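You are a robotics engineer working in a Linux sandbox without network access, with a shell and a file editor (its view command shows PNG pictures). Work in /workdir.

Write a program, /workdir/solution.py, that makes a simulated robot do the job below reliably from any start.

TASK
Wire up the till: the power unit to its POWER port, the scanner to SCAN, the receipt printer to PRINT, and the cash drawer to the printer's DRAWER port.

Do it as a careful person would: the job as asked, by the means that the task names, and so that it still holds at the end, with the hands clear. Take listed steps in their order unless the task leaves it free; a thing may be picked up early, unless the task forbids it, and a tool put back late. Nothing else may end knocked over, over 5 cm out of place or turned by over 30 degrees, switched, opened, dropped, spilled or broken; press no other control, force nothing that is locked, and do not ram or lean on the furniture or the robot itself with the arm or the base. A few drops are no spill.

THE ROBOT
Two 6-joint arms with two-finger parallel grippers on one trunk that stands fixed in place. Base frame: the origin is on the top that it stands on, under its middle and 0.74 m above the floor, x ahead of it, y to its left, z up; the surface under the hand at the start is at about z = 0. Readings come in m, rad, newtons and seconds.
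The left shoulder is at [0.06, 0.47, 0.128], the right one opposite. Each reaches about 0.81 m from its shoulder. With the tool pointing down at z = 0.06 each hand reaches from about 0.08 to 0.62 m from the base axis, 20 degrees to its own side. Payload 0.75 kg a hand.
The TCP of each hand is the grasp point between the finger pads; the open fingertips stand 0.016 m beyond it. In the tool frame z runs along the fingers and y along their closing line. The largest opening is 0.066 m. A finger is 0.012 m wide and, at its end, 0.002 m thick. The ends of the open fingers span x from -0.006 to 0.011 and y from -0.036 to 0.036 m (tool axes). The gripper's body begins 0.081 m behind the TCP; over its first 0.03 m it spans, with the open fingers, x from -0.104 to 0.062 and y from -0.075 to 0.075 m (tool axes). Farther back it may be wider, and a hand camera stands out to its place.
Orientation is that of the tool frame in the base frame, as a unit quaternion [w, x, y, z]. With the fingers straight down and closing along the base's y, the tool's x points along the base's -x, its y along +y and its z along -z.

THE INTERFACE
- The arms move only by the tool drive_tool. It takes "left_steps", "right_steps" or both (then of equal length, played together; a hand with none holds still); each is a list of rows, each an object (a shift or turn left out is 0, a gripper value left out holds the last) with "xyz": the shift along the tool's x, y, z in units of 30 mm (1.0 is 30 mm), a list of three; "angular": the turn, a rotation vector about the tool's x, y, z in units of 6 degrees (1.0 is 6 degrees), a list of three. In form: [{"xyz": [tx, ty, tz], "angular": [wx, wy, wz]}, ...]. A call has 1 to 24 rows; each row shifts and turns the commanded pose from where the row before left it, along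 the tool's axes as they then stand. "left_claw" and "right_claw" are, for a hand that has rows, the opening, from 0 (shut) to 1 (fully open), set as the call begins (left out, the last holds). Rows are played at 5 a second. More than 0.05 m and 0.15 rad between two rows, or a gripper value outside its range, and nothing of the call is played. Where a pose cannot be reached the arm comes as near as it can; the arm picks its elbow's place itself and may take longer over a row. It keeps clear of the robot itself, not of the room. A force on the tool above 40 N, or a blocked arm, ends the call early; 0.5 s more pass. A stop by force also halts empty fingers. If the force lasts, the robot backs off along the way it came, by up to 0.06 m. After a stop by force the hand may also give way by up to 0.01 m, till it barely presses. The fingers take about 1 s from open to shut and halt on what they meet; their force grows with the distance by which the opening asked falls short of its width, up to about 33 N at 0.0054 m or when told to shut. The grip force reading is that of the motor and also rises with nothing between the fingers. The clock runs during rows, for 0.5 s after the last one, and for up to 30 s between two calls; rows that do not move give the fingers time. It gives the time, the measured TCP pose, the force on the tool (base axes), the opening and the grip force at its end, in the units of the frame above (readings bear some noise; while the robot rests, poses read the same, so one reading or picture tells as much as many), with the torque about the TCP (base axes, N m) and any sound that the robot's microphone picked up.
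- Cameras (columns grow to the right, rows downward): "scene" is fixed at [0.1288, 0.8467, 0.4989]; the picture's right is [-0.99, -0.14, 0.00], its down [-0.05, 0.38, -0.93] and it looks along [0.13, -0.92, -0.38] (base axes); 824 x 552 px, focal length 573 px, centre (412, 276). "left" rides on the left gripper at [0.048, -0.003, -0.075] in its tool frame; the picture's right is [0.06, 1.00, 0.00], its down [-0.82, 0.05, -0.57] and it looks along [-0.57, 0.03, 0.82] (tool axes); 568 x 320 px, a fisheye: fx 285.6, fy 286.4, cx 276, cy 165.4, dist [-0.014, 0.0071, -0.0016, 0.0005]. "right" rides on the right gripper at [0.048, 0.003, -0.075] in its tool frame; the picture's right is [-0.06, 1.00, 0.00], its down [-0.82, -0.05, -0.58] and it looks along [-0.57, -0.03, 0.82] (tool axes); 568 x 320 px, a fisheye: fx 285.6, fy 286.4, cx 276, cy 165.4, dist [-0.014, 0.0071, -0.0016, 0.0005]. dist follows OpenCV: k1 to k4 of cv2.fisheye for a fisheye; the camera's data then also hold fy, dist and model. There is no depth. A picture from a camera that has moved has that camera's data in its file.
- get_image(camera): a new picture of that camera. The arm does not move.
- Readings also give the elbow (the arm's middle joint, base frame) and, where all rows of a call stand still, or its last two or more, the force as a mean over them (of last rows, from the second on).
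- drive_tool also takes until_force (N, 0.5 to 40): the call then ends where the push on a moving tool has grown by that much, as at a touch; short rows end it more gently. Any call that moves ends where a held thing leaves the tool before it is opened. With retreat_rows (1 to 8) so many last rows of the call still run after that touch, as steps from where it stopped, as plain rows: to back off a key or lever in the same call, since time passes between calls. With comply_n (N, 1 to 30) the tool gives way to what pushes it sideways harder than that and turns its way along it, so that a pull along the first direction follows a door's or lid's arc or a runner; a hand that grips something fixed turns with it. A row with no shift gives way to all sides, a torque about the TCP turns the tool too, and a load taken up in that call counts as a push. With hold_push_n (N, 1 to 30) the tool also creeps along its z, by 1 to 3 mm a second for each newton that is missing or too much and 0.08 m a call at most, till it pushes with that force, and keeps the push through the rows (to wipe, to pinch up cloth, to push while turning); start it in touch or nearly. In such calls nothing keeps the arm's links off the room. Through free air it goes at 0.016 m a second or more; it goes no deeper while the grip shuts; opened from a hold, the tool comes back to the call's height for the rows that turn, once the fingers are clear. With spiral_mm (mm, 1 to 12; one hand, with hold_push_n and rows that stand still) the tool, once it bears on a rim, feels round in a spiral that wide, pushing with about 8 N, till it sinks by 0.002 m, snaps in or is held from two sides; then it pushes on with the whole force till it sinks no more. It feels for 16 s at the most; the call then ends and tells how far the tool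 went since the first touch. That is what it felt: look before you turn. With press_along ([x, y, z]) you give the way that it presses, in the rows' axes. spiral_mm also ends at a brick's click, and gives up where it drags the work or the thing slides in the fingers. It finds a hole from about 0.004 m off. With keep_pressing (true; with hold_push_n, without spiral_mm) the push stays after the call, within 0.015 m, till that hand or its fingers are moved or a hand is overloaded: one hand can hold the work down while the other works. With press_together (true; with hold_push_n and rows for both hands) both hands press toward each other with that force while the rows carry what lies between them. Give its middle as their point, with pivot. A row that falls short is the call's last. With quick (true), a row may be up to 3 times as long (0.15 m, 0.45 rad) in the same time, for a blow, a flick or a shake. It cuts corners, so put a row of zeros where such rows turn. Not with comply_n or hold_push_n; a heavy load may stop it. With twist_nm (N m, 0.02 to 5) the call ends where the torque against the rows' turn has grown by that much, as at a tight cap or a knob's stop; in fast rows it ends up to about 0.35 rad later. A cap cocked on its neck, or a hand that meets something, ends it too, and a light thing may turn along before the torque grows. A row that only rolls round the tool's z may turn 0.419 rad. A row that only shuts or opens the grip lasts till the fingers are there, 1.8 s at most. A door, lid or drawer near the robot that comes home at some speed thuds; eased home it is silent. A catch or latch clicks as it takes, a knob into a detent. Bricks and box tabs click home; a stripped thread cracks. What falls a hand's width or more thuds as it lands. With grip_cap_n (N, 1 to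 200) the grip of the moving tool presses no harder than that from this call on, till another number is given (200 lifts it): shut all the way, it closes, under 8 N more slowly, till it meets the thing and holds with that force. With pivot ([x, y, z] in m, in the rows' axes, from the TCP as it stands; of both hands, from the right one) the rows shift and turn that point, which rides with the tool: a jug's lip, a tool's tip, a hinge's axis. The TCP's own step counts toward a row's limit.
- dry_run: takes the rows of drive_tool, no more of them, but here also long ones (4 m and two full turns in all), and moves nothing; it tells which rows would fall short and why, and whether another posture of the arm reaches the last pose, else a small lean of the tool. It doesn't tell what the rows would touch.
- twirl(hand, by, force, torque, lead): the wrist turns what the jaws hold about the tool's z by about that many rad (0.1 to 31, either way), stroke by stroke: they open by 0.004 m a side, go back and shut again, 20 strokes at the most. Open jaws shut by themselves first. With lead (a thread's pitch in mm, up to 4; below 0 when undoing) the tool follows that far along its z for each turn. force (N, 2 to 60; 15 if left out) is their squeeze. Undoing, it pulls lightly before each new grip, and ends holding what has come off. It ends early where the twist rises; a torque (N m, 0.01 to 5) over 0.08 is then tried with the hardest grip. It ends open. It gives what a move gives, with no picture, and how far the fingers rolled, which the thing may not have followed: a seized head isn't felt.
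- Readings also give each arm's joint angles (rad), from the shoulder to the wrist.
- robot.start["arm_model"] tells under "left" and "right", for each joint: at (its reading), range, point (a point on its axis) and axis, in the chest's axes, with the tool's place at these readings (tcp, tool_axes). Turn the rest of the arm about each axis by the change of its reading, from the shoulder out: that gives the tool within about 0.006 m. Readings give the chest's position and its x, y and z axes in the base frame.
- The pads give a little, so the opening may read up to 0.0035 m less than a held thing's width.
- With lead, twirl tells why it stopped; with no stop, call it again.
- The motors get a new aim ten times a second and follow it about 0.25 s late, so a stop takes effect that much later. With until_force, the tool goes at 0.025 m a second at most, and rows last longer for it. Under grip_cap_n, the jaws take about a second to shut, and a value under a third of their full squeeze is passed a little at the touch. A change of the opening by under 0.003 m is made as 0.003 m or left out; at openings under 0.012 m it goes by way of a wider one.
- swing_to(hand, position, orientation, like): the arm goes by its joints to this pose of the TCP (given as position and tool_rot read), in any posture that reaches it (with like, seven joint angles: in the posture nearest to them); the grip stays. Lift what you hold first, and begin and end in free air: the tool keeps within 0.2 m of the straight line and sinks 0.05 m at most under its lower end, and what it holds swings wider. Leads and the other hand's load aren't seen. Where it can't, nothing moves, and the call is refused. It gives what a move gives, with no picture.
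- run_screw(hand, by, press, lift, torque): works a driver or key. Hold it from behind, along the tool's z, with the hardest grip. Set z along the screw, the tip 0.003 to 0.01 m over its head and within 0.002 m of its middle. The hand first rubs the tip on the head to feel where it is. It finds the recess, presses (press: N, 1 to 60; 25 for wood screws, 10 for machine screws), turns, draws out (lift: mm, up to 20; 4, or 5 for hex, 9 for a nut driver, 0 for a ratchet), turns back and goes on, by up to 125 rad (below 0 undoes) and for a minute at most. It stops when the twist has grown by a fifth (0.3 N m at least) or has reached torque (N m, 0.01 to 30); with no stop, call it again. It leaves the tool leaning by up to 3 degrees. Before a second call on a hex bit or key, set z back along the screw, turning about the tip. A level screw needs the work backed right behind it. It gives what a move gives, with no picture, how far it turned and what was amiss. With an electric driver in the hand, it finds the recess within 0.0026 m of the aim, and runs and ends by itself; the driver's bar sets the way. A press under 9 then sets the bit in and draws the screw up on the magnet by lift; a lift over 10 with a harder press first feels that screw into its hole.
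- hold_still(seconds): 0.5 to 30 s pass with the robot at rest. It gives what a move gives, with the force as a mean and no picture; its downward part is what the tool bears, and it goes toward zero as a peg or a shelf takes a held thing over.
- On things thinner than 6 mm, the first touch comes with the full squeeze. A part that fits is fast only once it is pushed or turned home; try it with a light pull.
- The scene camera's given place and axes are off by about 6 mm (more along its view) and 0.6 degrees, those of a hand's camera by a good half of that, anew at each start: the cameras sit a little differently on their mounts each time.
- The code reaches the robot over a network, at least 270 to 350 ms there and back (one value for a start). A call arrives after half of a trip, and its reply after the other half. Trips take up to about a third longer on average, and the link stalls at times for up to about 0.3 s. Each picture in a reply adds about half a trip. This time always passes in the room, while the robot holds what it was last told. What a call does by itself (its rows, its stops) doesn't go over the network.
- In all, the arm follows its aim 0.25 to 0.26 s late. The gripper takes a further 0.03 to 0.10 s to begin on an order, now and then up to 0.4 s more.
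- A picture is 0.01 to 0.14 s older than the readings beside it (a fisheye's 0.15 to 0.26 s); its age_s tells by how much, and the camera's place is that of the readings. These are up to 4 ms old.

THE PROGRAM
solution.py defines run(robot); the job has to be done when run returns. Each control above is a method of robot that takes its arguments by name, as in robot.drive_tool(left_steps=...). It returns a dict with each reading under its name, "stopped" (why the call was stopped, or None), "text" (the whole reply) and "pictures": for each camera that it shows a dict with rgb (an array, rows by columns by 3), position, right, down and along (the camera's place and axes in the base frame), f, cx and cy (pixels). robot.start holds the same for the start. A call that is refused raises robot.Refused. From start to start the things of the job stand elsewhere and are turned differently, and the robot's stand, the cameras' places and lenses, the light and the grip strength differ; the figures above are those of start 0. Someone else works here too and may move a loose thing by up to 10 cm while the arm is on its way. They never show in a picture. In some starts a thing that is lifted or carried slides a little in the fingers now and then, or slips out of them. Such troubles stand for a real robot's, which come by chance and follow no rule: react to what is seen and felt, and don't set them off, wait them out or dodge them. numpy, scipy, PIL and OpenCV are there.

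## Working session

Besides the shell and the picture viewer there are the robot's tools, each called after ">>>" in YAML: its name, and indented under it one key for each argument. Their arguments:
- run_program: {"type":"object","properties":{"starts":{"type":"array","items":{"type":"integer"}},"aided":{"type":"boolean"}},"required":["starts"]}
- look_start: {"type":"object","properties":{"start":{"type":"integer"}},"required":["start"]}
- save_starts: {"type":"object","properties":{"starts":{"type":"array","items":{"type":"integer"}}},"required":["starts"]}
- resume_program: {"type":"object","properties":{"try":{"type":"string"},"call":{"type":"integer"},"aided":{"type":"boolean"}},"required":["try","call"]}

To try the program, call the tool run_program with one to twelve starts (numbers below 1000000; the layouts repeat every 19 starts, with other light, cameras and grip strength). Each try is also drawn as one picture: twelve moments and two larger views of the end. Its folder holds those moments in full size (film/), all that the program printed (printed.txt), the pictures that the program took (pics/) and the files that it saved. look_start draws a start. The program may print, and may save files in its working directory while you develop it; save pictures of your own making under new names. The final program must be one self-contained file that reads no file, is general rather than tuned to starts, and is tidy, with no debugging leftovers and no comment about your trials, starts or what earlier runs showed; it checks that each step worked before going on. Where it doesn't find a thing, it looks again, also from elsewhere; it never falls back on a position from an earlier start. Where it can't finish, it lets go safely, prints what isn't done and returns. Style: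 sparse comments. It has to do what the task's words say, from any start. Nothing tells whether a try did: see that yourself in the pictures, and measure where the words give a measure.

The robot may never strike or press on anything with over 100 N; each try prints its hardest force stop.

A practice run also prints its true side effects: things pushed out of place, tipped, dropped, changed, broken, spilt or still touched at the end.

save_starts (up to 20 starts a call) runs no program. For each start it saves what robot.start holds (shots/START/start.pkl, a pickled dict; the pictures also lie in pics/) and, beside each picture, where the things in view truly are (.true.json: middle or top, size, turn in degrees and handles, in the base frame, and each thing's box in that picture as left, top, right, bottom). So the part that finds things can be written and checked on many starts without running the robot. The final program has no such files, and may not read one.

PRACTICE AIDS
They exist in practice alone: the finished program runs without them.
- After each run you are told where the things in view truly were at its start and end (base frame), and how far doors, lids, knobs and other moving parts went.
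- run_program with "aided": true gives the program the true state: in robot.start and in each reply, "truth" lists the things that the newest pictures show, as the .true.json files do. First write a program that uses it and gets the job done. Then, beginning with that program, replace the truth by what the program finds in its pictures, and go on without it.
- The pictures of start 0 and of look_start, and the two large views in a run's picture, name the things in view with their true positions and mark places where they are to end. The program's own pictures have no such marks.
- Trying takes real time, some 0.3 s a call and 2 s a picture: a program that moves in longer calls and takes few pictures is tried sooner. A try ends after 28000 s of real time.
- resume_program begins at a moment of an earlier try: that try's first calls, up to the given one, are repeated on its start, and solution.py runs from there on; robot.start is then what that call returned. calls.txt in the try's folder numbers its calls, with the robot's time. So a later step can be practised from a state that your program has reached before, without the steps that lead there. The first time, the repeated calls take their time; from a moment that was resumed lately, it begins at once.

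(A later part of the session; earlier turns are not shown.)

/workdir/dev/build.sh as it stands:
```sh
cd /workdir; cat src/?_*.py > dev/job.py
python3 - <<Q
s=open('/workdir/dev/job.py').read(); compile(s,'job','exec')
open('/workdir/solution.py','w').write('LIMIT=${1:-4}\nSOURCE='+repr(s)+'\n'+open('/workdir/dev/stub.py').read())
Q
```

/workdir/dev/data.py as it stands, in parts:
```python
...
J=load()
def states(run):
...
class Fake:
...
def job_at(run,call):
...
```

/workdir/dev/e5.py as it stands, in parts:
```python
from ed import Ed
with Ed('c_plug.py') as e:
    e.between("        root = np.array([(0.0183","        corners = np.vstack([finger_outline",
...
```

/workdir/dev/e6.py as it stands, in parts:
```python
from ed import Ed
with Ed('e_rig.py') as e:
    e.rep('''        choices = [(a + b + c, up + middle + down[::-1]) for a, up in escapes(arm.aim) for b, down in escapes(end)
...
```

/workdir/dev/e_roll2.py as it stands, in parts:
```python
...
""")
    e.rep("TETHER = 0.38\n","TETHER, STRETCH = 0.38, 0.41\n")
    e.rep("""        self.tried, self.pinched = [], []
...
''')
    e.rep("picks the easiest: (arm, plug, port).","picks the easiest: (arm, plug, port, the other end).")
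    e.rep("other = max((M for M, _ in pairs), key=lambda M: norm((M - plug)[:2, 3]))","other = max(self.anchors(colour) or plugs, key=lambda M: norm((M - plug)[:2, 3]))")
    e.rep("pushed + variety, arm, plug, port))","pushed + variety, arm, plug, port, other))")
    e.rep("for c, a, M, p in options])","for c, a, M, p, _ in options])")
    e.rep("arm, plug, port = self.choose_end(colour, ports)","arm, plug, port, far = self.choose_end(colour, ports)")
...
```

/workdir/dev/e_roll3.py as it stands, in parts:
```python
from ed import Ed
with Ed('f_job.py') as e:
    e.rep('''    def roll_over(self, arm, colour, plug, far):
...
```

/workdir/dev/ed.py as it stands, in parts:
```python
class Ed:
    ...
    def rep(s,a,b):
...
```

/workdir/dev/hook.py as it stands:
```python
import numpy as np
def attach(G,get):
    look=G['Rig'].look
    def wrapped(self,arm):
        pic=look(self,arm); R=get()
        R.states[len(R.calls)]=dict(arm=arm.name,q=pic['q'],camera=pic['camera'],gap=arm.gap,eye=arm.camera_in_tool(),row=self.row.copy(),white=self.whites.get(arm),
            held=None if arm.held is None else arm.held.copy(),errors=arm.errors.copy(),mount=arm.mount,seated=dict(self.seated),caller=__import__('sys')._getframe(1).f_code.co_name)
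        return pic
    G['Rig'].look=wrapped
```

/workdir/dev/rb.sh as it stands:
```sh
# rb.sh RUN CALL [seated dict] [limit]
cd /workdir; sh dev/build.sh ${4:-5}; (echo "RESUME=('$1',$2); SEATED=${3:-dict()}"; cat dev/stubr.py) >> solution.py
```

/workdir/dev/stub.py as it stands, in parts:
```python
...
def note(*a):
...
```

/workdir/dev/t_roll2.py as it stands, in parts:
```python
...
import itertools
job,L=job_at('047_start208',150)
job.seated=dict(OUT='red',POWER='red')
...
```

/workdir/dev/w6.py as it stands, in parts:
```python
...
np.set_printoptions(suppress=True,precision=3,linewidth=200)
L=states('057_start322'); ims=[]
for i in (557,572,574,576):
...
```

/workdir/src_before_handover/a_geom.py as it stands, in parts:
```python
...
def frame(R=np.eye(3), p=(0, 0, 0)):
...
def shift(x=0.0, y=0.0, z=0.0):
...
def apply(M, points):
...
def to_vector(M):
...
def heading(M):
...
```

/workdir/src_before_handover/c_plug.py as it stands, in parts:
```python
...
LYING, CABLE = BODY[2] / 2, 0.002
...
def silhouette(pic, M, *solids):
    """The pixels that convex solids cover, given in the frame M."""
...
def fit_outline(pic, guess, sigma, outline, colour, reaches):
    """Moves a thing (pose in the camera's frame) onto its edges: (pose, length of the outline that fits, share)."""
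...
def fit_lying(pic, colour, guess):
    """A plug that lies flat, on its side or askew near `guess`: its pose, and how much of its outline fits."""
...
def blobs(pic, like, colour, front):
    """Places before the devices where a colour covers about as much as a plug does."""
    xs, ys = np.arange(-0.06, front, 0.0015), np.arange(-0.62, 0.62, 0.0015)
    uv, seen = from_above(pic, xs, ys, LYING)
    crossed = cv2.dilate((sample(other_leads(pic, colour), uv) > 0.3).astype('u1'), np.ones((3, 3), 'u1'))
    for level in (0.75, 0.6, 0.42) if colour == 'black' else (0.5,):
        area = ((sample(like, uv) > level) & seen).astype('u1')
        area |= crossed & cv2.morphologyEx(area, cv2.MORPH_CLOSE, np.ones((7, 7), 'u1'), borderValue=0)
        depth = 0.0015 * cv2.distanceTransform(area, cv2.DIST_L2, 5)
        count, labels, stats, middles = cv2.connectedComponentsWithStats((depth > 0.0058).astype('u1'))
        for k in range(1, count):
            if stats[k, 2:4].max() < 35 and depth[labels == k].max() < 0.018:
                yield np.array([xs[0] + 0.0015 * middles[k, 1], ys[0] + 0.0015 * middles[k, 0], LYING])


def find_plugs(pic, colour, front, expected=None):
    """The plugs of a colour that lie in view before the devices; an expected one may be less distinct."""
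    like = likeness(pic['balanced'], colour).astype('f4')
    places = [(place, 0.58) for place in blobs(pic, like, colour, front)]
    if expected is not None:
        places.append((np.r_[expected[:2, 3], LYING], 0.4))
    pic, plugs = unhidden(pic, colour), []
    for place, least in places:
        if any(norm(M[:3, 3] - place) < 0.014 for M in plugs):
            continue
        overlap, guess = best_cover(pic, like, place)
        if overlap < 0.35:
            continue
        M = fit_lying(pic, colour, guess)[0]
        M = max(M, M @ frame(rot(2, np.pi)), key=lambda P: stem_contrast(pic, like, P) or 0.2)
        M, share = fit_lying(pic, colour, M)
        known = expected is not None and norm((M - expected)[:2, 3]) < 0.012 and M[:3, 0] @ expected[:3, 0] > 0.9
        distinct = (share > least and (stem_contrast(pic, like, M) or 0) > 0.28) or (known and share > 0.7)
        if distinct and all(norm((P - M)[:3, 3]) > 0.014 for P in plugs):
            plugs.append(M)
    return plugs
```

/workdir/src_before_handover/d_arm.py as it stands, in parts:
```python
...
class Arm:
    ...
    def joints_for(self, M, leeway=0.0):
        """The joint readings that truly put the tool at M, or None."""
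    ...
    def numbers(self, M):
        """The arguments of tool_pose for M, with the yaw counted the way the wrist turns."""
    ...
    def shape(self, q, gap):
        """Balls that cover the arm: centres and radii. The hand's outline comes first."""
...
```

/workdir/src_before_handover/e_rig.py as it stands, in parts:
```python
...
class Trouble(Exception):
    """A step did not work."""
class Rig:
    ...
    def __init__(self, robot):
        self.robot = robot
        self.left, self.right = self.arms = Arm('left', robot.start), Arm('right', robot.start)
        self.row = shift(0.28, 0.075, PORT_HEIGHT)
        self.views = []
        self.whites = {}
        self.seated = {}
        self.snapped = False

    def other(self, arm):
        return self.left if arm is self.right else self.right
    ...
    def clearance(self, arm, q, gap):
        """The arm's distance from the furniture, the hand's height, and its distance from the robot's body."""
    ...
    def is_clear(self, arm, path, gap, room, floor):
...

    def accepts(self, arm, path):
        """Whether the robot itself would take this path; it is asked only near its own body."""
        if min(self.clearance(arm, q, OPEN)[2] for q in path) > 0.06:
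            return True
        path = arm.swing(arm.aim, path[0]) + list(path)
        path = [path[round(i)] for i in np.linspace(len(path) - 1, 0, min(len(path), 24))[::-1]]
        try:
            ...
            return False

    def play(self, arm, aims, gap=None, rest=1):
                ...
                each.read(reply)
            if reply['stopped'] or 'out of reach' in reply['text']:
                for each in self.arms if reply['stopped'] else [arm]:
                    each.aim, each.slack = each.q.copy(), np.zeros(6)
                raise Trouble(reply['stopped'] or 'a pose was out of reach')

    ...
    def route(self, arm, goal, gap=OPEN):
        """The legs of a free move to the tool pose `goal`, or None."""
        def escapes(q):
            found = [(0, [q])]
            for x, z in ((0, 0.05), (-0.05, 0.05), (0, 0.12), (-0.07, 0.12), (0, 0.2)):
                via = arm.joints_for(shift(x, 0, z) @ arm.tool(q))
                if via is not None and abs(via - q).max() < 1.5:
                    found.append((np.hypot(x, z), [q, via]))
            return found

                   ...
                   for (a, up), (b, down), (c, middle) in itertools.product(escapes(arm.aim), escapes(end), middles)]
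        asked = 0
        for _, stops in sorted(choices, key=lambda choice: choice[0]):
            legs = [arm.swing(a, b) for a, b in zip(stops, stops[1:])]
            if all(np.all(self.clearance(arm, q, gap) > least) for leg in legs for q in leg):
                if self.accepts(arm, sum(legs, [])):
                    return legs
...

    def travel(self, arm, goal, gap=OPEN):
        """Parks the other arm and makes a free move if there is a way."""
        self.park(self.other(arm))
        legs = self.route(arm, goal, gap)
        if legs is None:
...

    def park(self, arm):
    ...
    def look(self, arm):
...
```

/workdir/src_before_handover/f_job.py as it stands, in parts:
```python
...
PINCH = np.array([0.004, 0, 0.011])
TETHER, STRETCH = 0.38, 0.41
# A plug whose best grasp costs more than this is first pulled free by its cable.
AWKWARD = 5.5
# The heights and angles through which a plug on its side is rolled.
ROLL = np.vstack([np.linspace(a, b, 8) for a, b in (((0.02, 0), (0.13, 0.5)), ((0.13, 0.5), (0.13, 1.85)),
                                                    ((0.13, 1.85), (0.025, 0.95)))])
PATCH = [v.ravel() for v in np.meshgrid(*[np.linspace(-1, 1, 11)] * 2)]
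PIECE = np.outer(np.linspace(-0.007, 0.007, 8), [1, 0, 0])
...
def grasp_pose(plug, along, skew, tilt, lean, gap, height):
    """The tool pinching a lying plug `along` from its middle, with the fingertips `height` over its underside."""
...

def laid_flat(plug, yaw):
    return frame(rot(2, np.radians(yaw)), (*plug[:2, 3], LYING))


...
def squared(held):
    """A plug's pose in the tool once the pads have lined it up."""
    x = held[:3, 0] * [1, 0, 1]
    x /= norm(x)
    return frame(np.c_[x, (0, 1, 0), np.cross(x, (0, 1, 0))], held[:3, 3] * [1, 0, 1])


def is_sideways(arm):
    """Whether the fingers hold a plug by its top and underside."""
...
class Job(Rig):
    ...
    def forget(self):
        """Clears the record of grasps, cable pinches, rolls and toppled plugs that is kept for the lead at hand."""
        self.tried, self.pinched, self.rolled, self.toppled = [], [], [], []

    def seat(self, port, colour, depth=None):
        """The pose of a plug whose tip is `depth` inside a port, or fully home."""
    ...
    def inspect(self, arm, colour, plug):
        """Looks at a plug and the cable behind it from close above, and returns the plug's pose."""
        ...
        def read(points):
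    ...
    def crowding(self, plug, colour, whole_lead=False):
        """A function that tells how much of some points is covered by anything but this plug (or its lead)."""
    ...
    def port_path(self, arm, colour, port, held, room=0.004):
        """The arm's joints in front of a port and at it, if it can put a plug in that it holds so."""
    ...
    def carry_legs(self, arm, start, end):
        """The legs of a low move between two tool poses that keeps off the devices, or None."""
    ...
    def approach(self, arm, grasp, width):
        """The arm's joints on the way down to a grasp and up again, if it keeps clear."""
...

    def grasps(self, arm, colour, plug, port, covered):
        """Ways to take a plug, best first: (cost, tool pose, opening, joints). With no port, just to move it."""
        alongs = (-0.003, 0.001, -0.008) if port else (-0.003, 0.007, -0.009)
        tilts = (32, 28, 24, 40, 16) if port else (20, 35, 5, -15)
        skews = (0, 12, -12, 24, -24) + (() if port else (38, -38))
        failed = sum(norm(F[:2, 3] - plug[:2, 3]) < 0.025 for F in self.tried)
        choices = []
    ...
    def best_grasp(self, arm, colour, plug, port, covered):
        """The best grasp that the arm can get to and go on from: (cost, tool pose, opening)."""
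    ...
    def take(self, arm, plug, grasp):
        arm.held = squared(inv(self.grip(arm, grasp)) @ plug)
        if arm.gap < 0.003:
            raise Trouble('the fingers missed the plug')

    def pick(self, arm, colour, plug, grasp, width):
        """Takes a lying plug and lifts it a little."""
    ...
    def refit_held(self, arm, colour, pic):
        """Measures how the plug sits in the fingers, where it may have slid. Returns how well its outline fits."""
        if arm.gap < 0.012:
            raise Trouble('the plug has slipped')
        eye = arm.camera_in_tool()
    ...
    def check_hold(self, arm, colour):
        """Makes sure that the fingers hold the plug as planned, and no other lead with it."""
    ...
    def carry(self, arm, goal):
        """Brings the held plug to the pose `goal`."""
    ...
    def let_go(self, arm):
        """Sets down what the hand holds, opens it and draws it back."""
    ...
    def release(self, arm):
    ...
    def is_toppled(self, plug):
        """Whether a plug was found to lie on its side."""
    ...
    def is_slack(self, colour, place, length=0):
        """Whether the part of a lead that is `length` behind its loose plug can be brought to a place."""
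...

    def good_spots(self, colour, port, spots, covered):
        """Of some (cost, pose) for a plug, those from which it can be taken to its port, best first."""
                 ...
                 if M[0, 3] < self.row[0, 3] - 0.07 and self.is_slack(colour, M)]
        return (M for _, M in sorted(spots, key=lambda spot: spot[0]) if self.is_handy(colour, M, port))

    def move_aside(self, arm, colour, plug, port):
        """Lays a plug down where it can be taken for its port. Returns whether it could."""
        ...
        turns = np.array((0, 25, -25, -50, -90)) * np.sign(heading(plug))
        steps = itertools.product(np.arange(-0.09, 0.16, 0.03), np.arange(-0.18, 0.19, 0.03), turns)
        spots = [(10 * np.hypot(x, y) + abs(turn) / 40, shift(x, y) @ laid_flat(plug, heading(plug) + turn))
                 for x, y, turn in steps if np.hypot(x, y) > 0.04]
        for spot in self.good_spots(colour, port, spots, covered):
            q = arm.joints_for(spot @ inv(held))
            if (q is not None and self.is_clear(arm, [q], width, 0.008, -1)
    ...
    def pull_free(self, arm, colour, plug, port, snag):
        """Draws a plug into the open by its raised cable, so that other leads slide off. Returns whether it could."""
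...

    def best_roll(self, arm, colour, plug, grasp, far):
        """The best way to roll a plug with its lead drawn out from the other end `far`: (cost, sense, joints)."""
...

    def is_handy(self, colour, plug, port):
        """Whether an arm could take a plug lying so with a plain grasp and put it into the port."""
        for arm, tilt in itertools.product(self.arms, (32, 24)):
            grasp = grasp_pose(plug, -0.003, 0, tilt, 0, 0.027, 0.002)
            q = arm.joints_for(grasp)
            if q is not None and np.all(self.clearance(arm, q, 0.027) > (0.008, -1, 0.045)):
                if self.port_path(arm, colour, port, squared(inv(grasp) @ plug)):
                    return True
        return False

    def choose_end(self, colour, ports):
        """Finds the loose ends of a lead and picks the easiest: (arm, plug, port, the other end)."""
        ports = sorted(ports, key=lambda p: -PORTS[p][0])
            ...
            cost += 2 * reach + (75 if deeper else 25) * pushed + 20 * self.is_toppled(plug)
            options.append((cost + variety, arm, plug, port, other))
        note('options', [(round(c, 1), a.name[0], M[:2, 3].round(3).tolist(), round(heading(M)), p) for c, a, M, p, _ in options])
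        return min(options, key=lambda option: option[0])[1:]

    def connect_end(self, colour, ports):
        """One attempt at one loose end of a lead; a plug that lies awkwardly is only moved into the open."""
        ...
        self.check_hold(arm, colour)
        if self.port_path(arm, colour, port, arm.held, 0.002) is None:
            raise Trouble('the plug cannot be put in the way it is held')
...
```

```bash
cd /workdir/dev; cat > e_now.py <<'Q'
from ed import Ed
import re
with Ed('c_plug.py') as e:
    e.rep("np.arange(-0.06, front, 0.0015)","np.arange(0.045, front, 0.0015)")
    e.rep("""        M = fit_lying(pic, colour, guess)[0]
""","""        guesses = [guess, expected] if expected is not None and norm(expected[:3, 3] - place) < 0.014 else [guess]
        M = max((fit_lying(pic, colour, G) for G in guesses), key=lambda fit: fit[1])[0]
""")
    e.rep("(known and share > 0.7)","(known and share > 0.6)")
with Ed('e_rig.py') as e:
    e.rep("        self.snapped = False\n","        self.snapped = False\n        self.bumps = 0\n")
    e.rep('''    def accepts(self''','''    def is_apart(self, arm, q, other_q):
        """Whether the two arms keep their distance."""
        (a, r), (b, s) = arm.shape(q, 0.027), self.other(arm).shape(other_q, 0.027)
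        return (norm(a[:, None] - b, axis=-1) - r[:, None] - s).min() > 0.022

    def accepts(self''')
    e.rep("""            if reply['stopped'] or 'out of reach' in reply['text']:
""","""            if reply['stopped'] or 'out of reach' in reply['text']:
                self.bumps += bool(reply['stopped'])
""")
    e.rep('''        """The legs of a free move to the tool pose `goal`, or None."""
        def escapes(q):
            found = [(0, [q])]
''','''        """The legs of a free move to the tool pose `goal`, or None. After a bump it takes wider ways."""
        def escapes(q):
            wide = 0.05 * min(self.bumps, 3)
            found = [(wide, [q])]
''')
    e.rep("found.append((np.hypot(x, z), [q, via]))","found.append((abs(np.hypot(x, z) - wide), [q, via]))")
    e.rep("""        asked = 0
        for _, stops""","""        other, asked = self.other(arm), 0
        for _, stops""")
    e.rep("""            if all(np.all(self.clearance(arm, q, gap) > least) for leg in legs for q in leg):
""","""            if all(np.all(self.clearance(arm, q, gap) > least) and (other.held is None or self.is_apart(arm, q, other.q))
                   for leg in legs for q in leg):
""")
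    e.rep('''        """Parks the other arm and makes a free move if there is a way."""
        self.park(self.other(arm))
''','''        """Parks the other arm, unless it holds a plug, and makes a free move if there is a way."""
        if self.other(arm).held is None:
            self.park(self.other(arm))
''')
s=open('../src/f_job.py').read()
a=s.index("    def best_roll("); b=s.index("    def is_handy(")
s=s[:a]+'''    def meeting(self, giver, colour, plug, grasp, port):
        """A plug's pose in the air as the giver holds it and as the other hand is to take it, or None."""
        taker, held = self.other(giver), squared(inv(grasp) @ plug)
        places = itertools.product(np.arange(0.15, self.row[0, 3] - 0.08, 0.03), np.arange(-0.2, 0.21, 0.04),
                                   range(-120, 121, 20))
        for x, y, turn in sorted(places, key=lambda v: norm(v[:2] - plug[:2, 3]) + abs(v[2]) / 600):
            M = frame(rot(2, np.radians(heading(plug) + turn)), (x, y, 0.09))
            for roll in (np.pi / 4, -np.pi / 4) if self.is_slack(colour, M, 0.04) else ():
                given, taken = M @ frame(rot(0, roll)), M @ frame(rot(0, -roll))
                tools = given @ inv(held), taken @ TAKING
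                giving, taking = ([arm.joints_for(tool @ shift(z=z)) for z in (0.005, -0.055)]
                                  for arm, tool in zip((giver, taker), tools))
                if (all(q is not None for q in giving + taking) and self.is_apart(giver, giving[0], taking[1])
                        and self.is_clear(giver, giving, 0.027, 0.015, 0.04)
                        and self.is_clear(taker, taking, 0.027, 0.015, 0.04)
                        and self.carry_legs(giver, shift(z=0.02) @ grasp, tools[0])
                        and self.carry_legs(taker, tools[1], self.seat(port, colour, -0.022) @ TAKING)):
                    note('meeting', giver.name, M[:3, 3] * 1000, heading(M), roll)
                    return given, taken
        return None

    def take_over(self, taker, colour, plug):
        """Takes a plug out of the other hand, which then leaves."""
        giver = self.other(taker)
        if not self.travel(taker, plug @ TAKING @ shift(z=-0.055), 0.027):
            raise Trouble('no way to the other hand')
        pic, finger = self.look(taker), FINGER + (0, giver.gap / 2, 0)
        pic['free'] &= 1 - silhouette(pic, giver.tool(), finger, finger * (1, -1, 1))
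        M, count, share = fit_outline(pic, inv(pic['camera']) @ plug, np.repeat((0.003, 0.05), 3), plug_outline,
                                      colour, (9, 6, 3, 2))
        note('offered', to_vector(inv(plug) @ pic['camera'] @ M) * 1000, count, share)
        if share > 0.5:
            plug = frame(plug[:3, :3], (pic['camera'] @ M)[:3, 3])
        self.take(taker, plug, plug @ TAKING)
        if not 0.015 < taker.gap < 0.0175:
            self.release(taker)
            raise Trouble('the second hand did not get the plug')
        self.release(giver)
        self.park(giver)

    def hand_over(self, arm, colour, plug, port):
        """Passes a plug that lies on its side from hand to hand, so that its flanks are held. Returns the taker."""
        self.toppled = [M for M in self.toppled if norm((M - plug)[:3, 3]) > 0.03]
        covered, turned = self.crowding(plug, colour), plug @ frame(rot(2, np.pi))
        options = [(*way[:3], giver) for giver in self.arms if self.port_path(self.other(giver), colour, port, inv(TAKING))
                   for way in itertools.islice(self.grasps(giver, colour, turned, None, covered, BY_THE_NOSE), 2)]
        for cost, grasp, width, giver in sorted(options, key=lambda option: option[0]):
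            note('giver', giver.name, cost, giver.numbers(grasp)[3:])
            meeting = self.meeting(giver, colour, plug, grasp, port)
            if meeting:
                self.pick(giver, colour, plug, grasp, width)
                if not is_sideways(giver):
                    return self.let_go(giver)
                self.carry(giver, meeting[0])
                self.take_over(self.other(giver), colour, giver.tool() @ giver.held @ inv(meeting[0]) @ meeting[1])
                return self.other(giver)
        if not self.move_aside(arm, colour, plug, port, toppled=True):
            raise Trouble('the plug lies on its side and cannot be passed on')
        return None

'''+s[b:]
open('../src/f_job.py','w').write(s)
with Ed('f_job.py') as e:
    e.rep("TETHER, STRETCH = 0.38, 0.41","TETHER = 0.38")
    e.rep("""# The heights and angles through which a plug on its side is rolled.
ROLL = np.vstack([np.linspace(a, b, 8) for a, b in (((0.02, 0), (0.13, 0.5)), ((0.13, 0.5), (0.13, 1.85)),
                                                    ((0.13, 1.85), (0.025, 0.95)))])
""","""# Kinds of grasps: the places along the plug, the tilts and the skews, each best first.
FOR_A_PORT = (-0.003, 0.001, -0.008), (32, 28, 24, 40, 16), (0, 12, -12, 24, -24)
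FOR_A_MOVE = (-0.003, 0.007, -0.009), (20, 35, 5, -15), (0, 12, -12, 24, -24, 38, -38)
BY_THE_NOSE = (-0.012,), (30, 22, 40), (0, 12, -12)
""")
    e.rep('''def laid_flat(''','''# The tool of a hand that takes a plug over, in the plug's frame.
TAKING = shift(z=-LYING) @ grasp_pose(shift(z=LYING), -0.008, 0, 32, 0, 0.027, 0.002)


def laid_flat(''')
    e.rep('''    x = held[:3, 0] * [1, 0, 1]
    x /= norm(x)
    return frame(np.c_[x, (0, 1, 0), np.cross(x, (0, 1, 0))], held[:3, 3] * [1, 0, 1])''','''    x, y = held[:3, 0] * [1, 0, 1], (0, np.sign(held[1, 1]), 0)
    x /= norm(x)
    return frame(np.c_[x, y, np.cross(x, y)], held[:3, 3] * [1, 0, 1])''')
    e.rep('''grasps, cable pinches, rolls and toppled plugs''','''grasps, cable pinches and toppled plugs''')
    e.rep("self.tried, self.pinched, self.rolled, self.toppled = [], [], [], []","self.tried, self.pinched, self.toppled = [], [], []")
    e.rep("def grasps(self, arm, colour, plug, port, covered):","def grasps(self, arm, colour, plug, port, covered, kind=None):")
    e.rep("""        alongs = (-0.003, 0.001, -0.008) if port else (-0.003, 0.007, -0.009)
        tilts = (32, 28, 24, 40, 16) if port else (20, 35, 5, -15)
        skews = (0, 12, -12, 24, -24) + (() if port else (38, -38))
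""","""        alongs, tilts, skews = kind or (FOR_A_PORT if port else FOR_A_MOVE)
""")
    e.rep("""            if arm.gap < 0.003:
                raise Trouble('the plug has slipped out')""","""            if arm.gap < 0.012:
                raise Trouble('the plug has slipped out')""")
    e.rep("def good_spots(self, colour, port, spots, covered):","def good_spots(self, colour, port, spots, covered, toppled=False):")
    e.rep("if self.is_handy(colour, M, port))","if self.is_handy(colour, M, port, toppled))")
    e.rep("def move_aside(self, arm, colour, plug, port):","def move_aside(self, arm, colour, plug, port, toppled=False):")
    e.rep("np.arange(-0.18, 0.19, 0.03), turns)","np.arange(-0.39, 0.4, 0.03), turns)")
    e.rep("for spot in self.good_spots(colour, port, spots, covered):\n            q","for spot in self.good_spots(colour, port, spots, covered, toppled):\n            q")
    e.rep('''    def is_handy(self, colour, plug, port):
        """Whether an arm could take a plug lying so with a plain grasp and put it into the port."""
        for arm, tilt in itertools.product(self.arms, (32, 24)):
            grasp = grasp_pose(plug, -0.003, 0, tilt, 0, 0.027, 0.002)
            q = arm.joints_for(grasp)
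            if q is not None and np.all(self.clearance(arm, q, 0.027) > (0.008, -1, 0.045)):
                if self.port_path(arm, colour, port, squared(inv(grasp) @ plug)):
                    return True
''','''    def is_handy(self, colour, plug, port, toppled):
        """Whether a plug lying so could be taken with a plain grasp and put into the port, if need be by passing it."""
        for arm, tilt in itertools.product(self.arms, (32, 24)):
            grasp = grasp_pose(plug, *((0.012, 180) if toppled else (-0.003, 0)), tilt, 0, 0.027, 0.002)
            last, held = (self.other(arm), inv(TAKING)) if toppled else (arm, squared(inv(grasp) @ plug))
            q = arm.joints_for(grasp)
            if q is not None and np.all(self.clearance(arm, q, 0.027) > (0.008, -1, 0.045)):
                if self.port_path(last, colour, port, held) and (not toppled or self.approach(arm, grasp, 0.027)):
                    return True
''')
    e.rep("(arm, plug, port, the other end)","(arm, plug, port)")
    e.rep("arm, plug, port, other))","arm, plug, port))")
    e.rep("for c, a, M, p, _ in options","for c, a, M, p in options")
    a=e.s.index("    def connect_end("); b=e.s.index("        if self.port_path(arm, colour, port, arm.held, 0.002) is None:")
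    e.s=e.s[:a]+'''    def fetch(self, arm, colour, plug, port):
        """Takes a plug for its port and returns the arm; a plug that lies awkwardly is only moved into the open."""
        cost, grasp, width = self.best_grasp(arm, colour, plug, port, self.crowding(plug, colour))
        note('grasp', colour, port, arm.name, plug[:3, 3] * 1000, heading(plug), cost, None if grasp is None else arm.numbers(grasp)[3:])
        snag = self.snag(colour, plug) if len(self.pinched) < 3 else 0
        for beyond in [snag] * bool(snag) + [0] * bool(cost > AWKWARD + 1.5 * len(self.pinched)):
            note('snag', beyond)
            if any(self.pull_free(a, colour, plug, port, beyond) for a in (arm, self.other(arm))):
                return None
        if grasp is None:
            if self.move_aside(arm, colour, plug, port):
                return None
            self.tried.append(plug)
            raise Trouble('the plug cannot be taken')
        self.pick(arm, colour, plug, grasp, width)
        if is_sideways(arm):
            note('SIDE')
            self.toppled.append(plug)
            return self.let_go(arm)
        return arm

    def connect_end(self, colour, ports):
        """One attempt at one loose end of a lead."""
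        arm, plug, port = self.choose_end(colour, ports)
        plug = self.inspect(arm, colour, plug)
        arm = (self.hand_over if self.is_toppled(plug) else self.fetch)(arm, colour, plug, port)
        if arm is None:
            return
        self.check_hold(arm, colour)
'''+e.s[b:]
Q
cat ed.py; PYTHONPATH=. python3 e_now.py
```

```text
class Ed:
    def __init__(s,f): s.f='/workdir/src/'+f; s.s=open(s.f).read()
    def __enter__(s): return s
    def __exit__(s,t,*a):
        if t is None: open(s.f,'w').write(s.s)
    def rep(s,a,b):
        assert a in s.s,a
        s.s=s.s.replace(a,b,1)
    def between(s,a,b,new):
        i=s.s.index(a); j=s.s.index(b,i); s.s=s.s[:i]+new+s.s[j:]
```

```bash
cd /workdir/dev; cat > w7.py <<'Q'
from data import *
from scipy.optimize import linprog
import time
np.set_printoptions(suppress=True,precision=1,linewidth=200)
# finger margins
def dense(P,n=40000):
    r=np.random.default_rng(0); i=r.integers(len(P),size=(n,3)); w=r.dirichlet((.3,.3,.3),n); return (P[i]*w[...,None]).sum(1)
from scipy.spatial import cKDTree
plug=J.shift(z=0.0085)
F=J.FINGER[[0,1,2,3,4,5,6,7,8]]
for tilt in (22,30,40):
    g=J.inv(plug)@J.grasp_pose(plug@J.frame(J.rot(2,np.pi)),-0.012,0,tilt,0,0.027,0.002)
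    T=J.frame(J.rot(0,np.pi/2))@J.TAKING
    out=[]
    for ga,gb in ((.015,.027),(.015,.017),(.027,.017)):
        A=np.vstack([J.apply(g,dense((F+(0,ga/2,0))*(1,s,1))) for s in (1,-1)]); B=np.vstack([J.apply(T,dense((F+(0,gb/2,0))*(1,s,1))) for s in (1,-1)])
        out.append(cKDTree(A).query(B)[0].min()*1000)
    print(tilt,np.array(out))
J.note=lambda *a:print('   ',*a)
for run,call,colour,port,p in (('057_start322',296,'black','PRINT',(0.213,-0.0475,7.6)),('057_start322',557,'black','PRINTER',(0.1916,-0.0116,49)),('047_start208',152,'blue','SCANNER',None),('035_start146',123,'red','POWER',None)):
    job,L=job_at(run,call)
    plug=job.pictures[-1]['plugs'][colour][0]; print(run,plug[:3,3]*1000,J.heading(plug),job.seated)
    class Done(Exception): pass
    def pick(*a): print('pick',a[0].name); raise Done
    job.pick=pick; t=time.time()
    try: job.hand_over(job.right if plug[1,3]<0 else job.left,colour,plug,port)
    except (Done,J.Trouble) as e: print(repr(e),time.time()-t)
Q
python3 w7.py
```

```text
22 [2.4 2.3 3.2]
30 [4.8 3.9 5.1]
40 [7.  5.3 6.8]
057_start322 [213.1 -47.5   7.2] 7.588225894857175 {'OUT': 'red', 'POWER': 'red', 'SCANNER': 'blue', 'SCAN': 'blue', 'PRINTER': 'black'}
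    giver left 0.0 [-172.4   30.     0. ]
    meeting left [240. -40.  90.] 27.58822589485717 -0.7853981633974483
pick left
Done() 0.16104769706726074
057_start322 [191.6 -11.6   7.8] 48.96599146348256 {'OUT': 'red', 'SCANNER': 'blue', 'POWER': 'red', 'SCAN': 'blue', 'PRINT': 'black', 'DRAWER': 'yellow', 'LOCK': 'yellow'}
    giver left 0.028972476947867917 [-131.   30.    0.]
    meeting left [180.   0.  90.] 48.96599146348256 0.7853981633974483
pick left
Done() 0.09427380561828613
047_start208 [280.7 303.4   6.6] 65.96119709197055 {'OUT': 'red', 'POWER': 'red'}
    aside [250.7 -26.6   7.5] 40.961197091970554
pick left
Done() 0.48569369316101074
035_start146 [136.8  39.1   7.6] -80.38254142988535 {'OUT': 'red'}
    giver right 2.7634245766834777e-05 [99.6 30.   0. ]
    meeting right [180. 120.  90.] -80.38254142988536 0.7853981633974483
pick right
Done() 0.09770441055297852
```

```bash
cd /workdir/dev; sed -n 262,268p ../runs/057_start322/calls.txt; sh rb.sh 057_start322 266 "dict()" 4
```

```text
262 499.3 s drive_tool
263 502.3 s drive_tool
264 502.6 s get_image
265 506.0 s drive_tool
266 506.3 s get_image
267 512.9 s drive_tool
268 517.3 s drive_tool
```

>>> resume_program:
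  try: "057_start322"
  call: 266

```text
start 322: the program ran to its end; ended at 948 s after 238 calls; force stops 0; side effects: none; picture: runs/058_start322/film.png
truly, at the start (base frame, m): red lead middle [0.307, 0.089, 0.004]; red plug middle [0.287, 0.311, 0.008], turned -6.0 degrees; red plug middle [0.354, -0.129, 0.008], turned -176.0 degrees; yellow lead middle [0.361, -0.259, 0.003]; yellow plug middle [0.358, -0.033, 0.008], turned 1.0 degrees; yellow plug middle [0.364, -0.485, 0.008], turned -179.0 degrees; blue lead middle [0.324, 0.097, 0.003]; blue plug middle [0.347, 0.317, 0.008], turned 0.0 degrees; blue plug middle [0.31, -0.124, 0.008], turned -171.0 degrees; black lead middle [0.321, -0.13, 0.004]; black plug middle [0.346, 0.093, 0.008], turned -6.0 degrees; black plug middle [0.294, -0.353, 0.008], turned 172.0 degrees
truly, at the end (base frame, m): red lead middle [0.27, 0.248, 0.015]; red plug middle [0.367, 0.385, 0.032], turned -90.0 degrees; red plug middle [0.367, 0.144, 0.032], turned -89.0 degrees; yellow lead middle [0.252, -0.235, 0.014]; yellow plug middle [0.369, -0.168, 0.033], turned -90.0 degrees; yellow plug middle [0.369, -0.3, 0.032], turned -90.0 degrees; blue lead middle [0.257, 0.16, 0.014]; blue plug middle [0.367, 0.27, 0.032], turned -90.0 degrees; blue plug middle [0.367, 0.075, 0.032], turned -90.0 degrees; black lead middle [0.284, -0.026, 0.024]; black plug middle [0.367, 0.005, 0.032], turned -90.0 degrees; black plug middle [0.367, -0.102, 0.032], turned -89.0 degrees
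{'OUT': 'red', 'SCANNER': 'blue', 'POWER': 'red', 'SCAN': 'blue', 'PRINT': 'black', 'PRINTER': 'black', 'DRAWER': 'yellow', 'LOCK': 'yellow'}
```

```bash
cd /workdir/dev; awk -F'[][]' '$2<=95' ../runs/058_start322/notes.txt | cut -c1-190; C=$(grep offered ../runs/058_start322/notes.txt | head -1 | sed 's/\].*//; s/\[//'); python3 mv.py 3 0.9 058.322:$((C-9)),$C,$((C+10)),$((C+16)),$((C+34)),236
```

```text
[12] options [(7.6, 'l', [0.21, -0.044], 7, 'PRINT'), (7.5, 'r', [0.21, -0.044], 7, 'PRINT')]
[17] grasp black PRINT right [210.2 -43.9   7.1] 7.68 2.139 [ 7.7 32.   0. ]
[20] hover [  2.9  -1.1  -0.3   7.2 -26.   -0.6] 0.8024
[23] descent [ 0.  -0.3 -0.5] [-0.7 -1.1  1.7]
[24] gap 0.0139
[25] SIDE
[33] options [(32.1, 'l', [0.213, -0.047], 8, 'PRINT'), (32.1, 'r', [0.213, -0.047], 8, 'PRINT')]
[38] giver left 3.008 [-172.3   30.     0. ]
[38] meeting left [240. -40.  90.] 27.7 -0.7854
[42] hover [-1.6  0.5  1.4  1.5 -0.5 -0.8] 0.6726
[45] descent [ 0.4 -0.6  2.8] [ 4.3 -6.3 -0.8]
[46] descent [-0.5  0.1 -0.5] [ 4.4 -7.7 -0.8]
[47] gap 0.0138
[54] offered [ 0.8  0.  -0.3 13.1 14.5  5.6] 31 0.8158
[57] descent [ 0.1 -0.1  0. ] [-1.6 -4.1  1.4]
[58] gap 0.016
[63] held 0.0158 [ 1.6  0.3 -2.  -3.8 12.2  0.8] 19
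[63] hold 19 0 0.0158 0.002547
[68] held 0.0158 [ 0.3  0.  -0.3  0.7  2.4  0.2] 24
[68] face [-0.2 -0.8  0.4 -2.8 -1.6  0.7] 17
[68] tip [-16.7  -1.3  -1.8 -10.2  -7.2  -6.1]
[70] held 0.0158 [ 0.1 -0.  -0.1  0.9 -2.5  0.2] 23
[70] face [-0.3 -0.7  0.3 -1.3 -1.8 -0.2] 18
[70] tip [-13.2  -1.4  -3.   -9.5  -1.6   1.8]
[72] held 0.0158 [ 0.2 -0.  -0.2 -1.2  1.1  0.6] 16
[72] face [-0.3 -0.3  0.5 -0.9 -2.2 -0.2] 19
[72] tip [-6.5  0.9  0.8  0.1  4.   2.5]
[73] tip [-0.1 -0.5  1.   0.3  1.8 -5.8]
[74] tip [-0.8 -0.7 -0.7 -0.8  3.7 -1.9]
[75] tip [-1.1 -0.1 -0.1  1.1  3.7 -1.4]
[76] press 0 [ 2.5 -0.2 -0.3] [-2.9 -5.7  0. ] False
[77] press 6 [ 4.3  0.5 -0.1] [-8.5 -5.5 -0.3] False
[78] press 11 [ 6.3  0.7 -0.3] [-12.2   1.6   0.1] False
[79] press 16 [ 7.1  1.2 -0.4] [-17.    3.2   1. ] False
[80] press 20 [11.7  1.1 -0.5] [-16.   7.   1.] True
[85] port PRINT
[85] home False [-0.1 -0.2 -0.2  1.2  2.9 -3.5] 0.6567
[87] options [(18.2, 'l', [0.361, -0.03], 91, 'DRAWER'), (15.4, 'r', [0.361, -0.03], 91, 'DRAWER'), (21.2, 'l', [0.372, -0.481], -85, 'LOCK'), (11.1, 'r', [0.372, -0.481], -85, 'LOCK')]
[92] grasp yellow LOCK right [ 373.4 -481.7    4.2] -88.57 5.941 [-100.6   16.     8. ]
[92] snag 0
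[92] pinch 3.668 0.04 [ 372.4 -441.7    2. ] -88.57 [-108.6  -10.     0. ]
[95] pull [ 311.9 -448.2    7.5] -28.57
```

View /workdir/view/a.jpg

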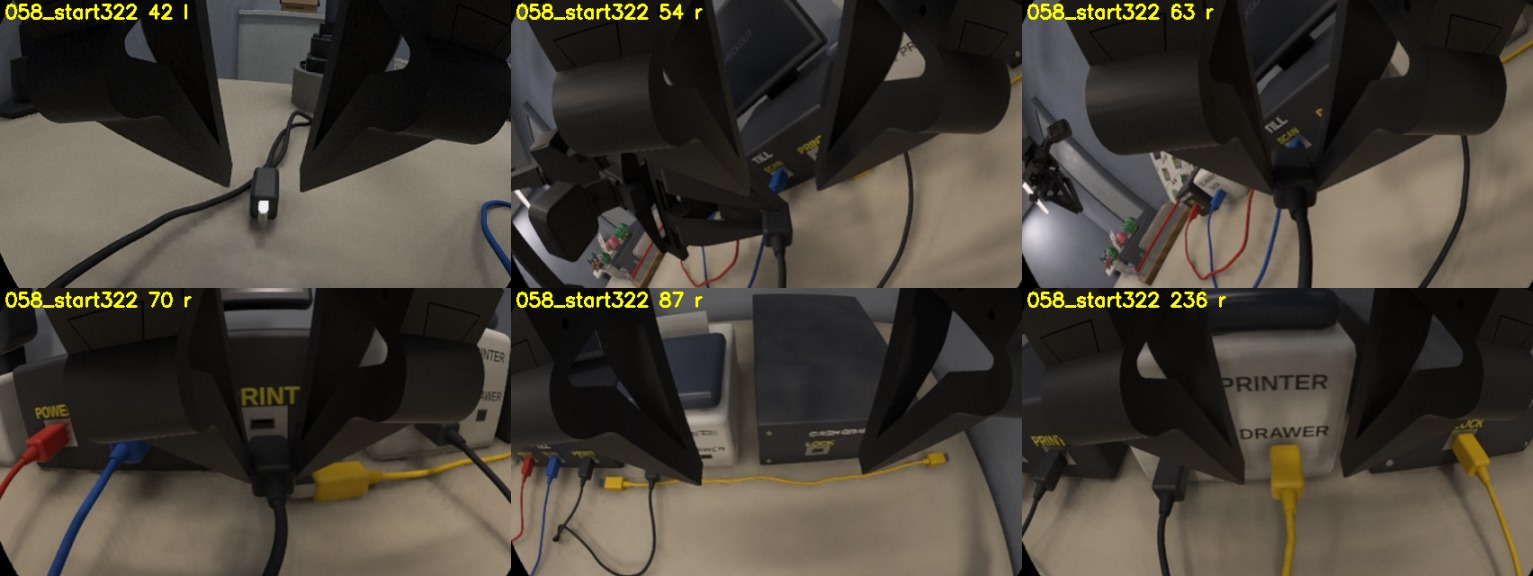

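```bash
cd /workdir/dev; awk -F'[][]' '$2>=140 && $2<=160' ../runs/047_start208/notes.txt | cut -c1-150; sh rb.sh 047_start208 146 "dict()" 5
```

```text
[140] pulling 0.0027 [ 0.1  0.4 -2.7]
[141] pulling 0.0027 [ 4.  -3.8 -0.3]
[142] pulling 0.0027 [ 1.4 -0.6  2.7]
[146] options [(2.9, 'l', [0.281, 0.302], 66, 'SCANNER'), (16.7, 'r', [0.281, 0.302], 66, 'SCANNER'), (9.9, 'l', [0.314, -0.095], -107, 'SCAN'), (11.3
[150] grasp blue SCANNER left [280.7 303.4   6.6] 65.96 0.02652 [66. 32.  0.]
[153] hover [ 0.9 -0.   0.5 -4.   1.4 -4.6] 0.85
[156] descent [-0.   0.3 -0.6] [ 0.1 -0.7  1.9]
[157] gap 0.0139
[159] held 0.0139 [   1.6   -0.6   -0.5    1.8 -179.5   -0.1] 7
[159] hold 7 0 0.0139 0
[159] TROUBLE the fingers do not hold the plug alone and squarely
```

>>> resume_program:
  try: "047_start208"
  call: 146

```text
start 208: the program ran to its end; ended at 939 s after 370 calls; force stops 0; side effects: none; picture: runs/059_start208/film.png
truly, at the start (base frame, m): red lead middle [0.306, 0.09, 0.004]; red plug middle [0.287, 0.311, 0.008], turned -6.0 degrees; red plug middle [0.354, -0.129, 0.008], turned -176.0 degrees; yellow lead middle [0.361, -0.259, 0.003]; yellow plug middle [0.358, -0.033, 0.008], turned 1.0 degrees; yellow plug middle [0.364, -0.485, 0.008], turned -179.0 degrees; blue lead middle [0.324, 0.097, 0.003]; blue plug middle [0.347, 0.317, 0.008], turned 0.0 degrees; blue plug middle [0.31, -0.124, 0.008], turned -171.0 degrees; black lead middle [0.321, -0.13, 0.004]; black plug middle [0.346, 0.093, 0.008], turned -6.0 degrees; black plug middle [0.295, -0.353, 0.008], turned 172.0 degrees
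truly, at the end (base frame, m): red lead middle [0.269, 0.248, 0.014]; red plug middle [0.367, 0.385, 0.032], turned -90.0 degrees; red plug middle [0.367, 0.145, 0.032], turned -89.0 degrees; yellow lead middle [0.251, -0.235, 0.015]; yellow plug middle [0.369, -0.168, 0.033], turned -90.0 degrees; yellow plug middle [0.369, -0.3, 0.032], turned -90.0 degrees; blue lead middle [0.272, 0.193, 0.031]; blue plug middle [0.367, 0.27, 0.032], turned -89.0 degrees; blue plug middle [0.367, 0.075, 0.032], turned -90.0 degrees; black lead middle [0.266, -0.092, 0.017]; black plug middle [0.367, 0.005, 0.032], turned -89.0 degrees; black plug middle [0.367, -0.102, 0.032], turned -89.0 degrees; front fence middle [0.338, 0.594, 0.029], turned 0.0 degrees; price ticket middle [0.213, 0.66, 0.03], turned -90.0 degrees; price ticket middle [0.263, 0.66, 0.03], turned -90.0 degrees; lane divider middle [0.368, 0.642, 0.038], turned -90.0 degrees
[112] TROUBLE the plug cannot be put in the way it is held
{'OUT': 'red', 'SCANNER': 'blue', 'POWER': 'red', 'SCAN': 'blue', 'PRINT': 'black', 'PRINTER': 'black', 'DRAWER': 'yellow', 'LOCK': 'yellow'}
```

```bash
cd /workdir/dev; awk -F'[][]' '$2<=190' ../runs/059_start208/notes.txt | grep -v "face\|tip\|press\|descent" | cut -c1-170; python3 mv.py 3 0.9 059.208:62,90,103,112,125,135,145,170,350
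```

```text
[2] options [(3.5, 'l', [0.281, 0.302], 66, 'SCANNER'), (16.7, 'r', [0.281, 0.302], 66, 'SCANNER'), (9.9, 'l', [0.314, -0.095], -108, 'SCAN'), (11.3, 'r', [0.314, -0.095]
[6] grasp blue SCANNER left [280.7 303.5   6.5] 65.91 0.6 [65.9 32.   0. ]
[9] hover [ 0.6 -0.4  0.5 -6.9  0.9 -0.8] 0.85
[13] gap 0.0139
[14] SIDE
[19] options [(27.7, 'l', [0.28, 0.305], 68, 'SCANNER'), (36.8, 'r', [0.28, 0.305], 68, 'SCANNER'), (10.5, 'l', [0.315, -0.097], -107, 'SCAN'), (11.4, 'r', [0.315, -0.097
[23] grasp blue SCAN left [313.8 -96.9   7.2] -107.4 5.219 [-107.4   32.     8. ]
[26] hover [  1.1   0.1  -0.4   3.  -19.6   7.3] 0.8571
[31] gap 0.016
[33] held 0.016 [ -2.3  -0.5   0.7 -26.8  54.3   0.9] 14
[33] hold 14 0 0.016 0.002504
[38] held 0.016 [  0.9  -0.1  -0.5 -32.8 -41.9   0.3] 25
[40] held 0.016 [  1.5   0.3  -1.2 -25.9 -30.7   1.9] 35
[42] held 0.016 [ -1.1  -0.1   0.9 -12.1  12.1  -0.5] 27
[53] port SCAN
[53] home False [-0.1  0.1 -0.2  1.3  9.6 -2.9] 1
[55] options [(7.3, 'l', [0.284, 0.363], 24, 'SCANNER'), (18.8, 'r', [0.284, 0.363], 24, 'SCANNER')]
[63] grasp blue SCANNER left [284.5 362.8   7.7] 23.55 3.14 [23.6 40.   0. ]
[67] hover [  0.1  -1.8   0.1 -10.   -7.7 -14.2] 0.85
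[71] gap 0.0143
[72] SIDE
[78] options [(30.8, 'l', [0.3, 0.365], 15, 'SCANNER'), (38.7, 'r', [0.3, 0.365], 15, 'SCANNER')]
[82] aside [240.5   4.7   7.5] 14.82
[85] hover [  1.3  -0.5   0.3 -10.2  -4.9   2.1] 0.7903
[89] gap 0.0141
[99] options [(4.0, 'l', [0.246, 0.008], -15, 'SCANNER'), (15.9, 'r', [0.246, 0.008], -15, 'SCANNER')]
[103] grasp blue SCANNER left [247.2   7.7   6.1] -11.82 0.608 [-11.8  32.    0. ]
[106] hover [  0.4  -0.5   2.   -5.1 -57.9  -2.2] 0.8462
[110] gap 0.016
[112] held 0.016 [ -0.5  -0.2   0.4   1.1 -18.4  -0.9] 26
[112] hold 26 0 0.016 0.0006802
[112] TROUBLE the plug cannot be put in the way it is held
[117] options [(7.3, 'l', [0.248, 0.007], -18, 'SCANNER'), (15.9, 'r', [0.248, 0.007], -18, 'SCANNER')]
[121] grasp blue SCANNER left [248.5   5.3   6.2] -14.83 4.721 [-14.8  40.    0. ]
[124] hover [  0.6  -0.4   2.4  -0.5 -79.1  -3.2] 1
[128] gap 0.0158
[130] held 0.0158 [ -0.6   0.1  -0.3   0.3 -13.8  -0.4] 26
[130] hold 26 0 0.0158 0.0006758
[134] held 0.0158 [ -0.1  -0.    0.2   1.7 -16.3  -0.3] 27
[136] held 0.0158 [ -0.   -0.    0.2  -0.1 -17.   -0.1] 23
[138] held 0.0158 [ 0.2  0.  -0.3  0.7  0.  -0.4] 27
[151] port SCANNER
[151] home False [ 0.1  0.1 -0.5 -0.9 18.5 -0.4] 1
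[154] options [(16.9, 'l', [0.26, 0.175], 147, 'PRINT'), (17.6, 'r', [0.26, 0.175], 147, 'PRINT'), (23.7, 'l', [0.323, -0.246], -95, 'PRINTER'), (14.8, 'r', [0.323, -0.24
[158] grasp black PRINTER right [ 322.7 -244.8    7. ] -95.77 2.28 [-83.8  32.    8. ]
[161] hover [ 1.3  0.8  0.6 -9.4 -7.3 -0.9] 0.9538
[165] gap 0.016
[167] held 0.016 [ 0.8  0.5  1.5  2.7  6.6 -0.1] 33
[167] hold 33 0 0.016 0.001808
[172] held 0.016 [-0.  -0.1  0.1  2.9  3.9 -0.2] 31
[174] held 0.016 [-0.2  0.   0.2  3.3  3.7 -0.4] 30
[176] held 0.016 [-0.1 -0.   0.   1.2  7.6 -0.1] 24
[189] port PRINTER
[189] home False [ 0.  -0.3 -0.4  1.4 12.  -0.1] 1
```

View /workdir/view/a.jpg

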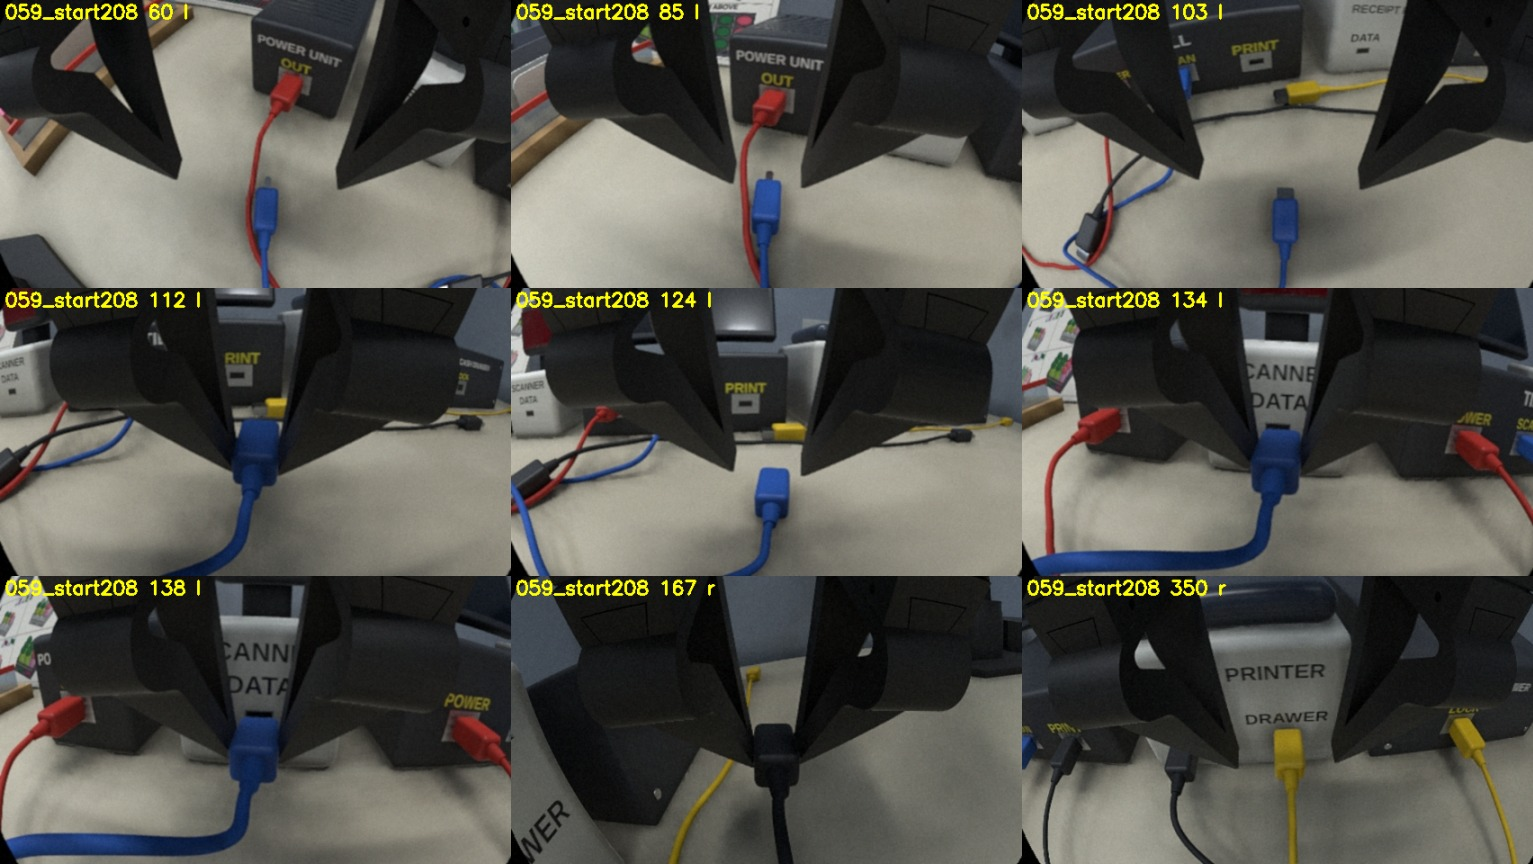

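```bash
cd /workdir/dev; cat > w8.py <<'Q'
from data import *
import glob
np.set_printoptions(suppress=True,precision=1,linewidth=200)
F=J.FURNITURE.copy(); k=[i for i,f in enumerate(F) if abs(f[4]-.182)<1e-6][0]
variants=[F,np.delete(F,k,0)]+[np.vstack([np.delete(F,k,0),np.array(b)/1000]) for b in ((24,80,160,230,182),(27,80,160,230,182))]
rows=[]
for f in sorted(glob.glob('../runs/0[345]*_start*/log.pkl')):
    run=f.split('/')[2]
    if run[:3] not in('033','035','047','057'): continue
    L=states(run); job=J.Job(Fake(L['start'])); S=L['states']
    for n in L['notes']:
        w=n.split()
        if w[1]=='port' and w[2]=='SCANNER':
            c=int(w[0][1:-1]); i=max(j for j in S if j<c and S[j]['held'] is not None); s=S[i]
            job.row=s['row']; a=job.left; a.errors=s['errors']; job.seated={}
            q=a.joints_for(job.seat('SCANNER','blue')@J.inv(s['held'])); out=[]
            for V in variants: J.FURNITURE=V; out.append(job.clearance(a,q,0.028)[0]*1000)
            rows.append((a.numbers(a.tool(q))[4],*out,run[9:])); break
for r in sorted(rows)[:14]: print(np.array(r[:-1]),r[-1])
print(len(rows),np.median([r[0] for r in rows]))
Q
python3 w8.py
```

```text
[27.  -4.6  2.6 -0.6  2.4] 180
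[27.  -2.4  5.7  1.6  4.6] 146
[27.9 -2.   4.9  2.   4.9] 130
[28.  -0.5  7.8  3.5  6.5] 246
[29.3  4.7  4.7  4.7  4.7] 127
[29.6  6.1  6.1  6.1  6.1] 303
[30.1  4.7  4.7  4.7  4.7] 159
[30.2  7.7  9.6  9.6  9.6] 265
[30.4  4.1  4.1  4.1  4.1] 144
[30.5  5.7  5.8  5.8  5.8] 165
[30.5  3.5  3.5  3.5  3.5] 177
[30.5  3.9  3.9  3.9  3.9] 150
[30.6  3.1  3.1  3.1  3.1] 231
[30.6  5.4  7.1  7.1  7.1] 154
43 31.068421414705984
```

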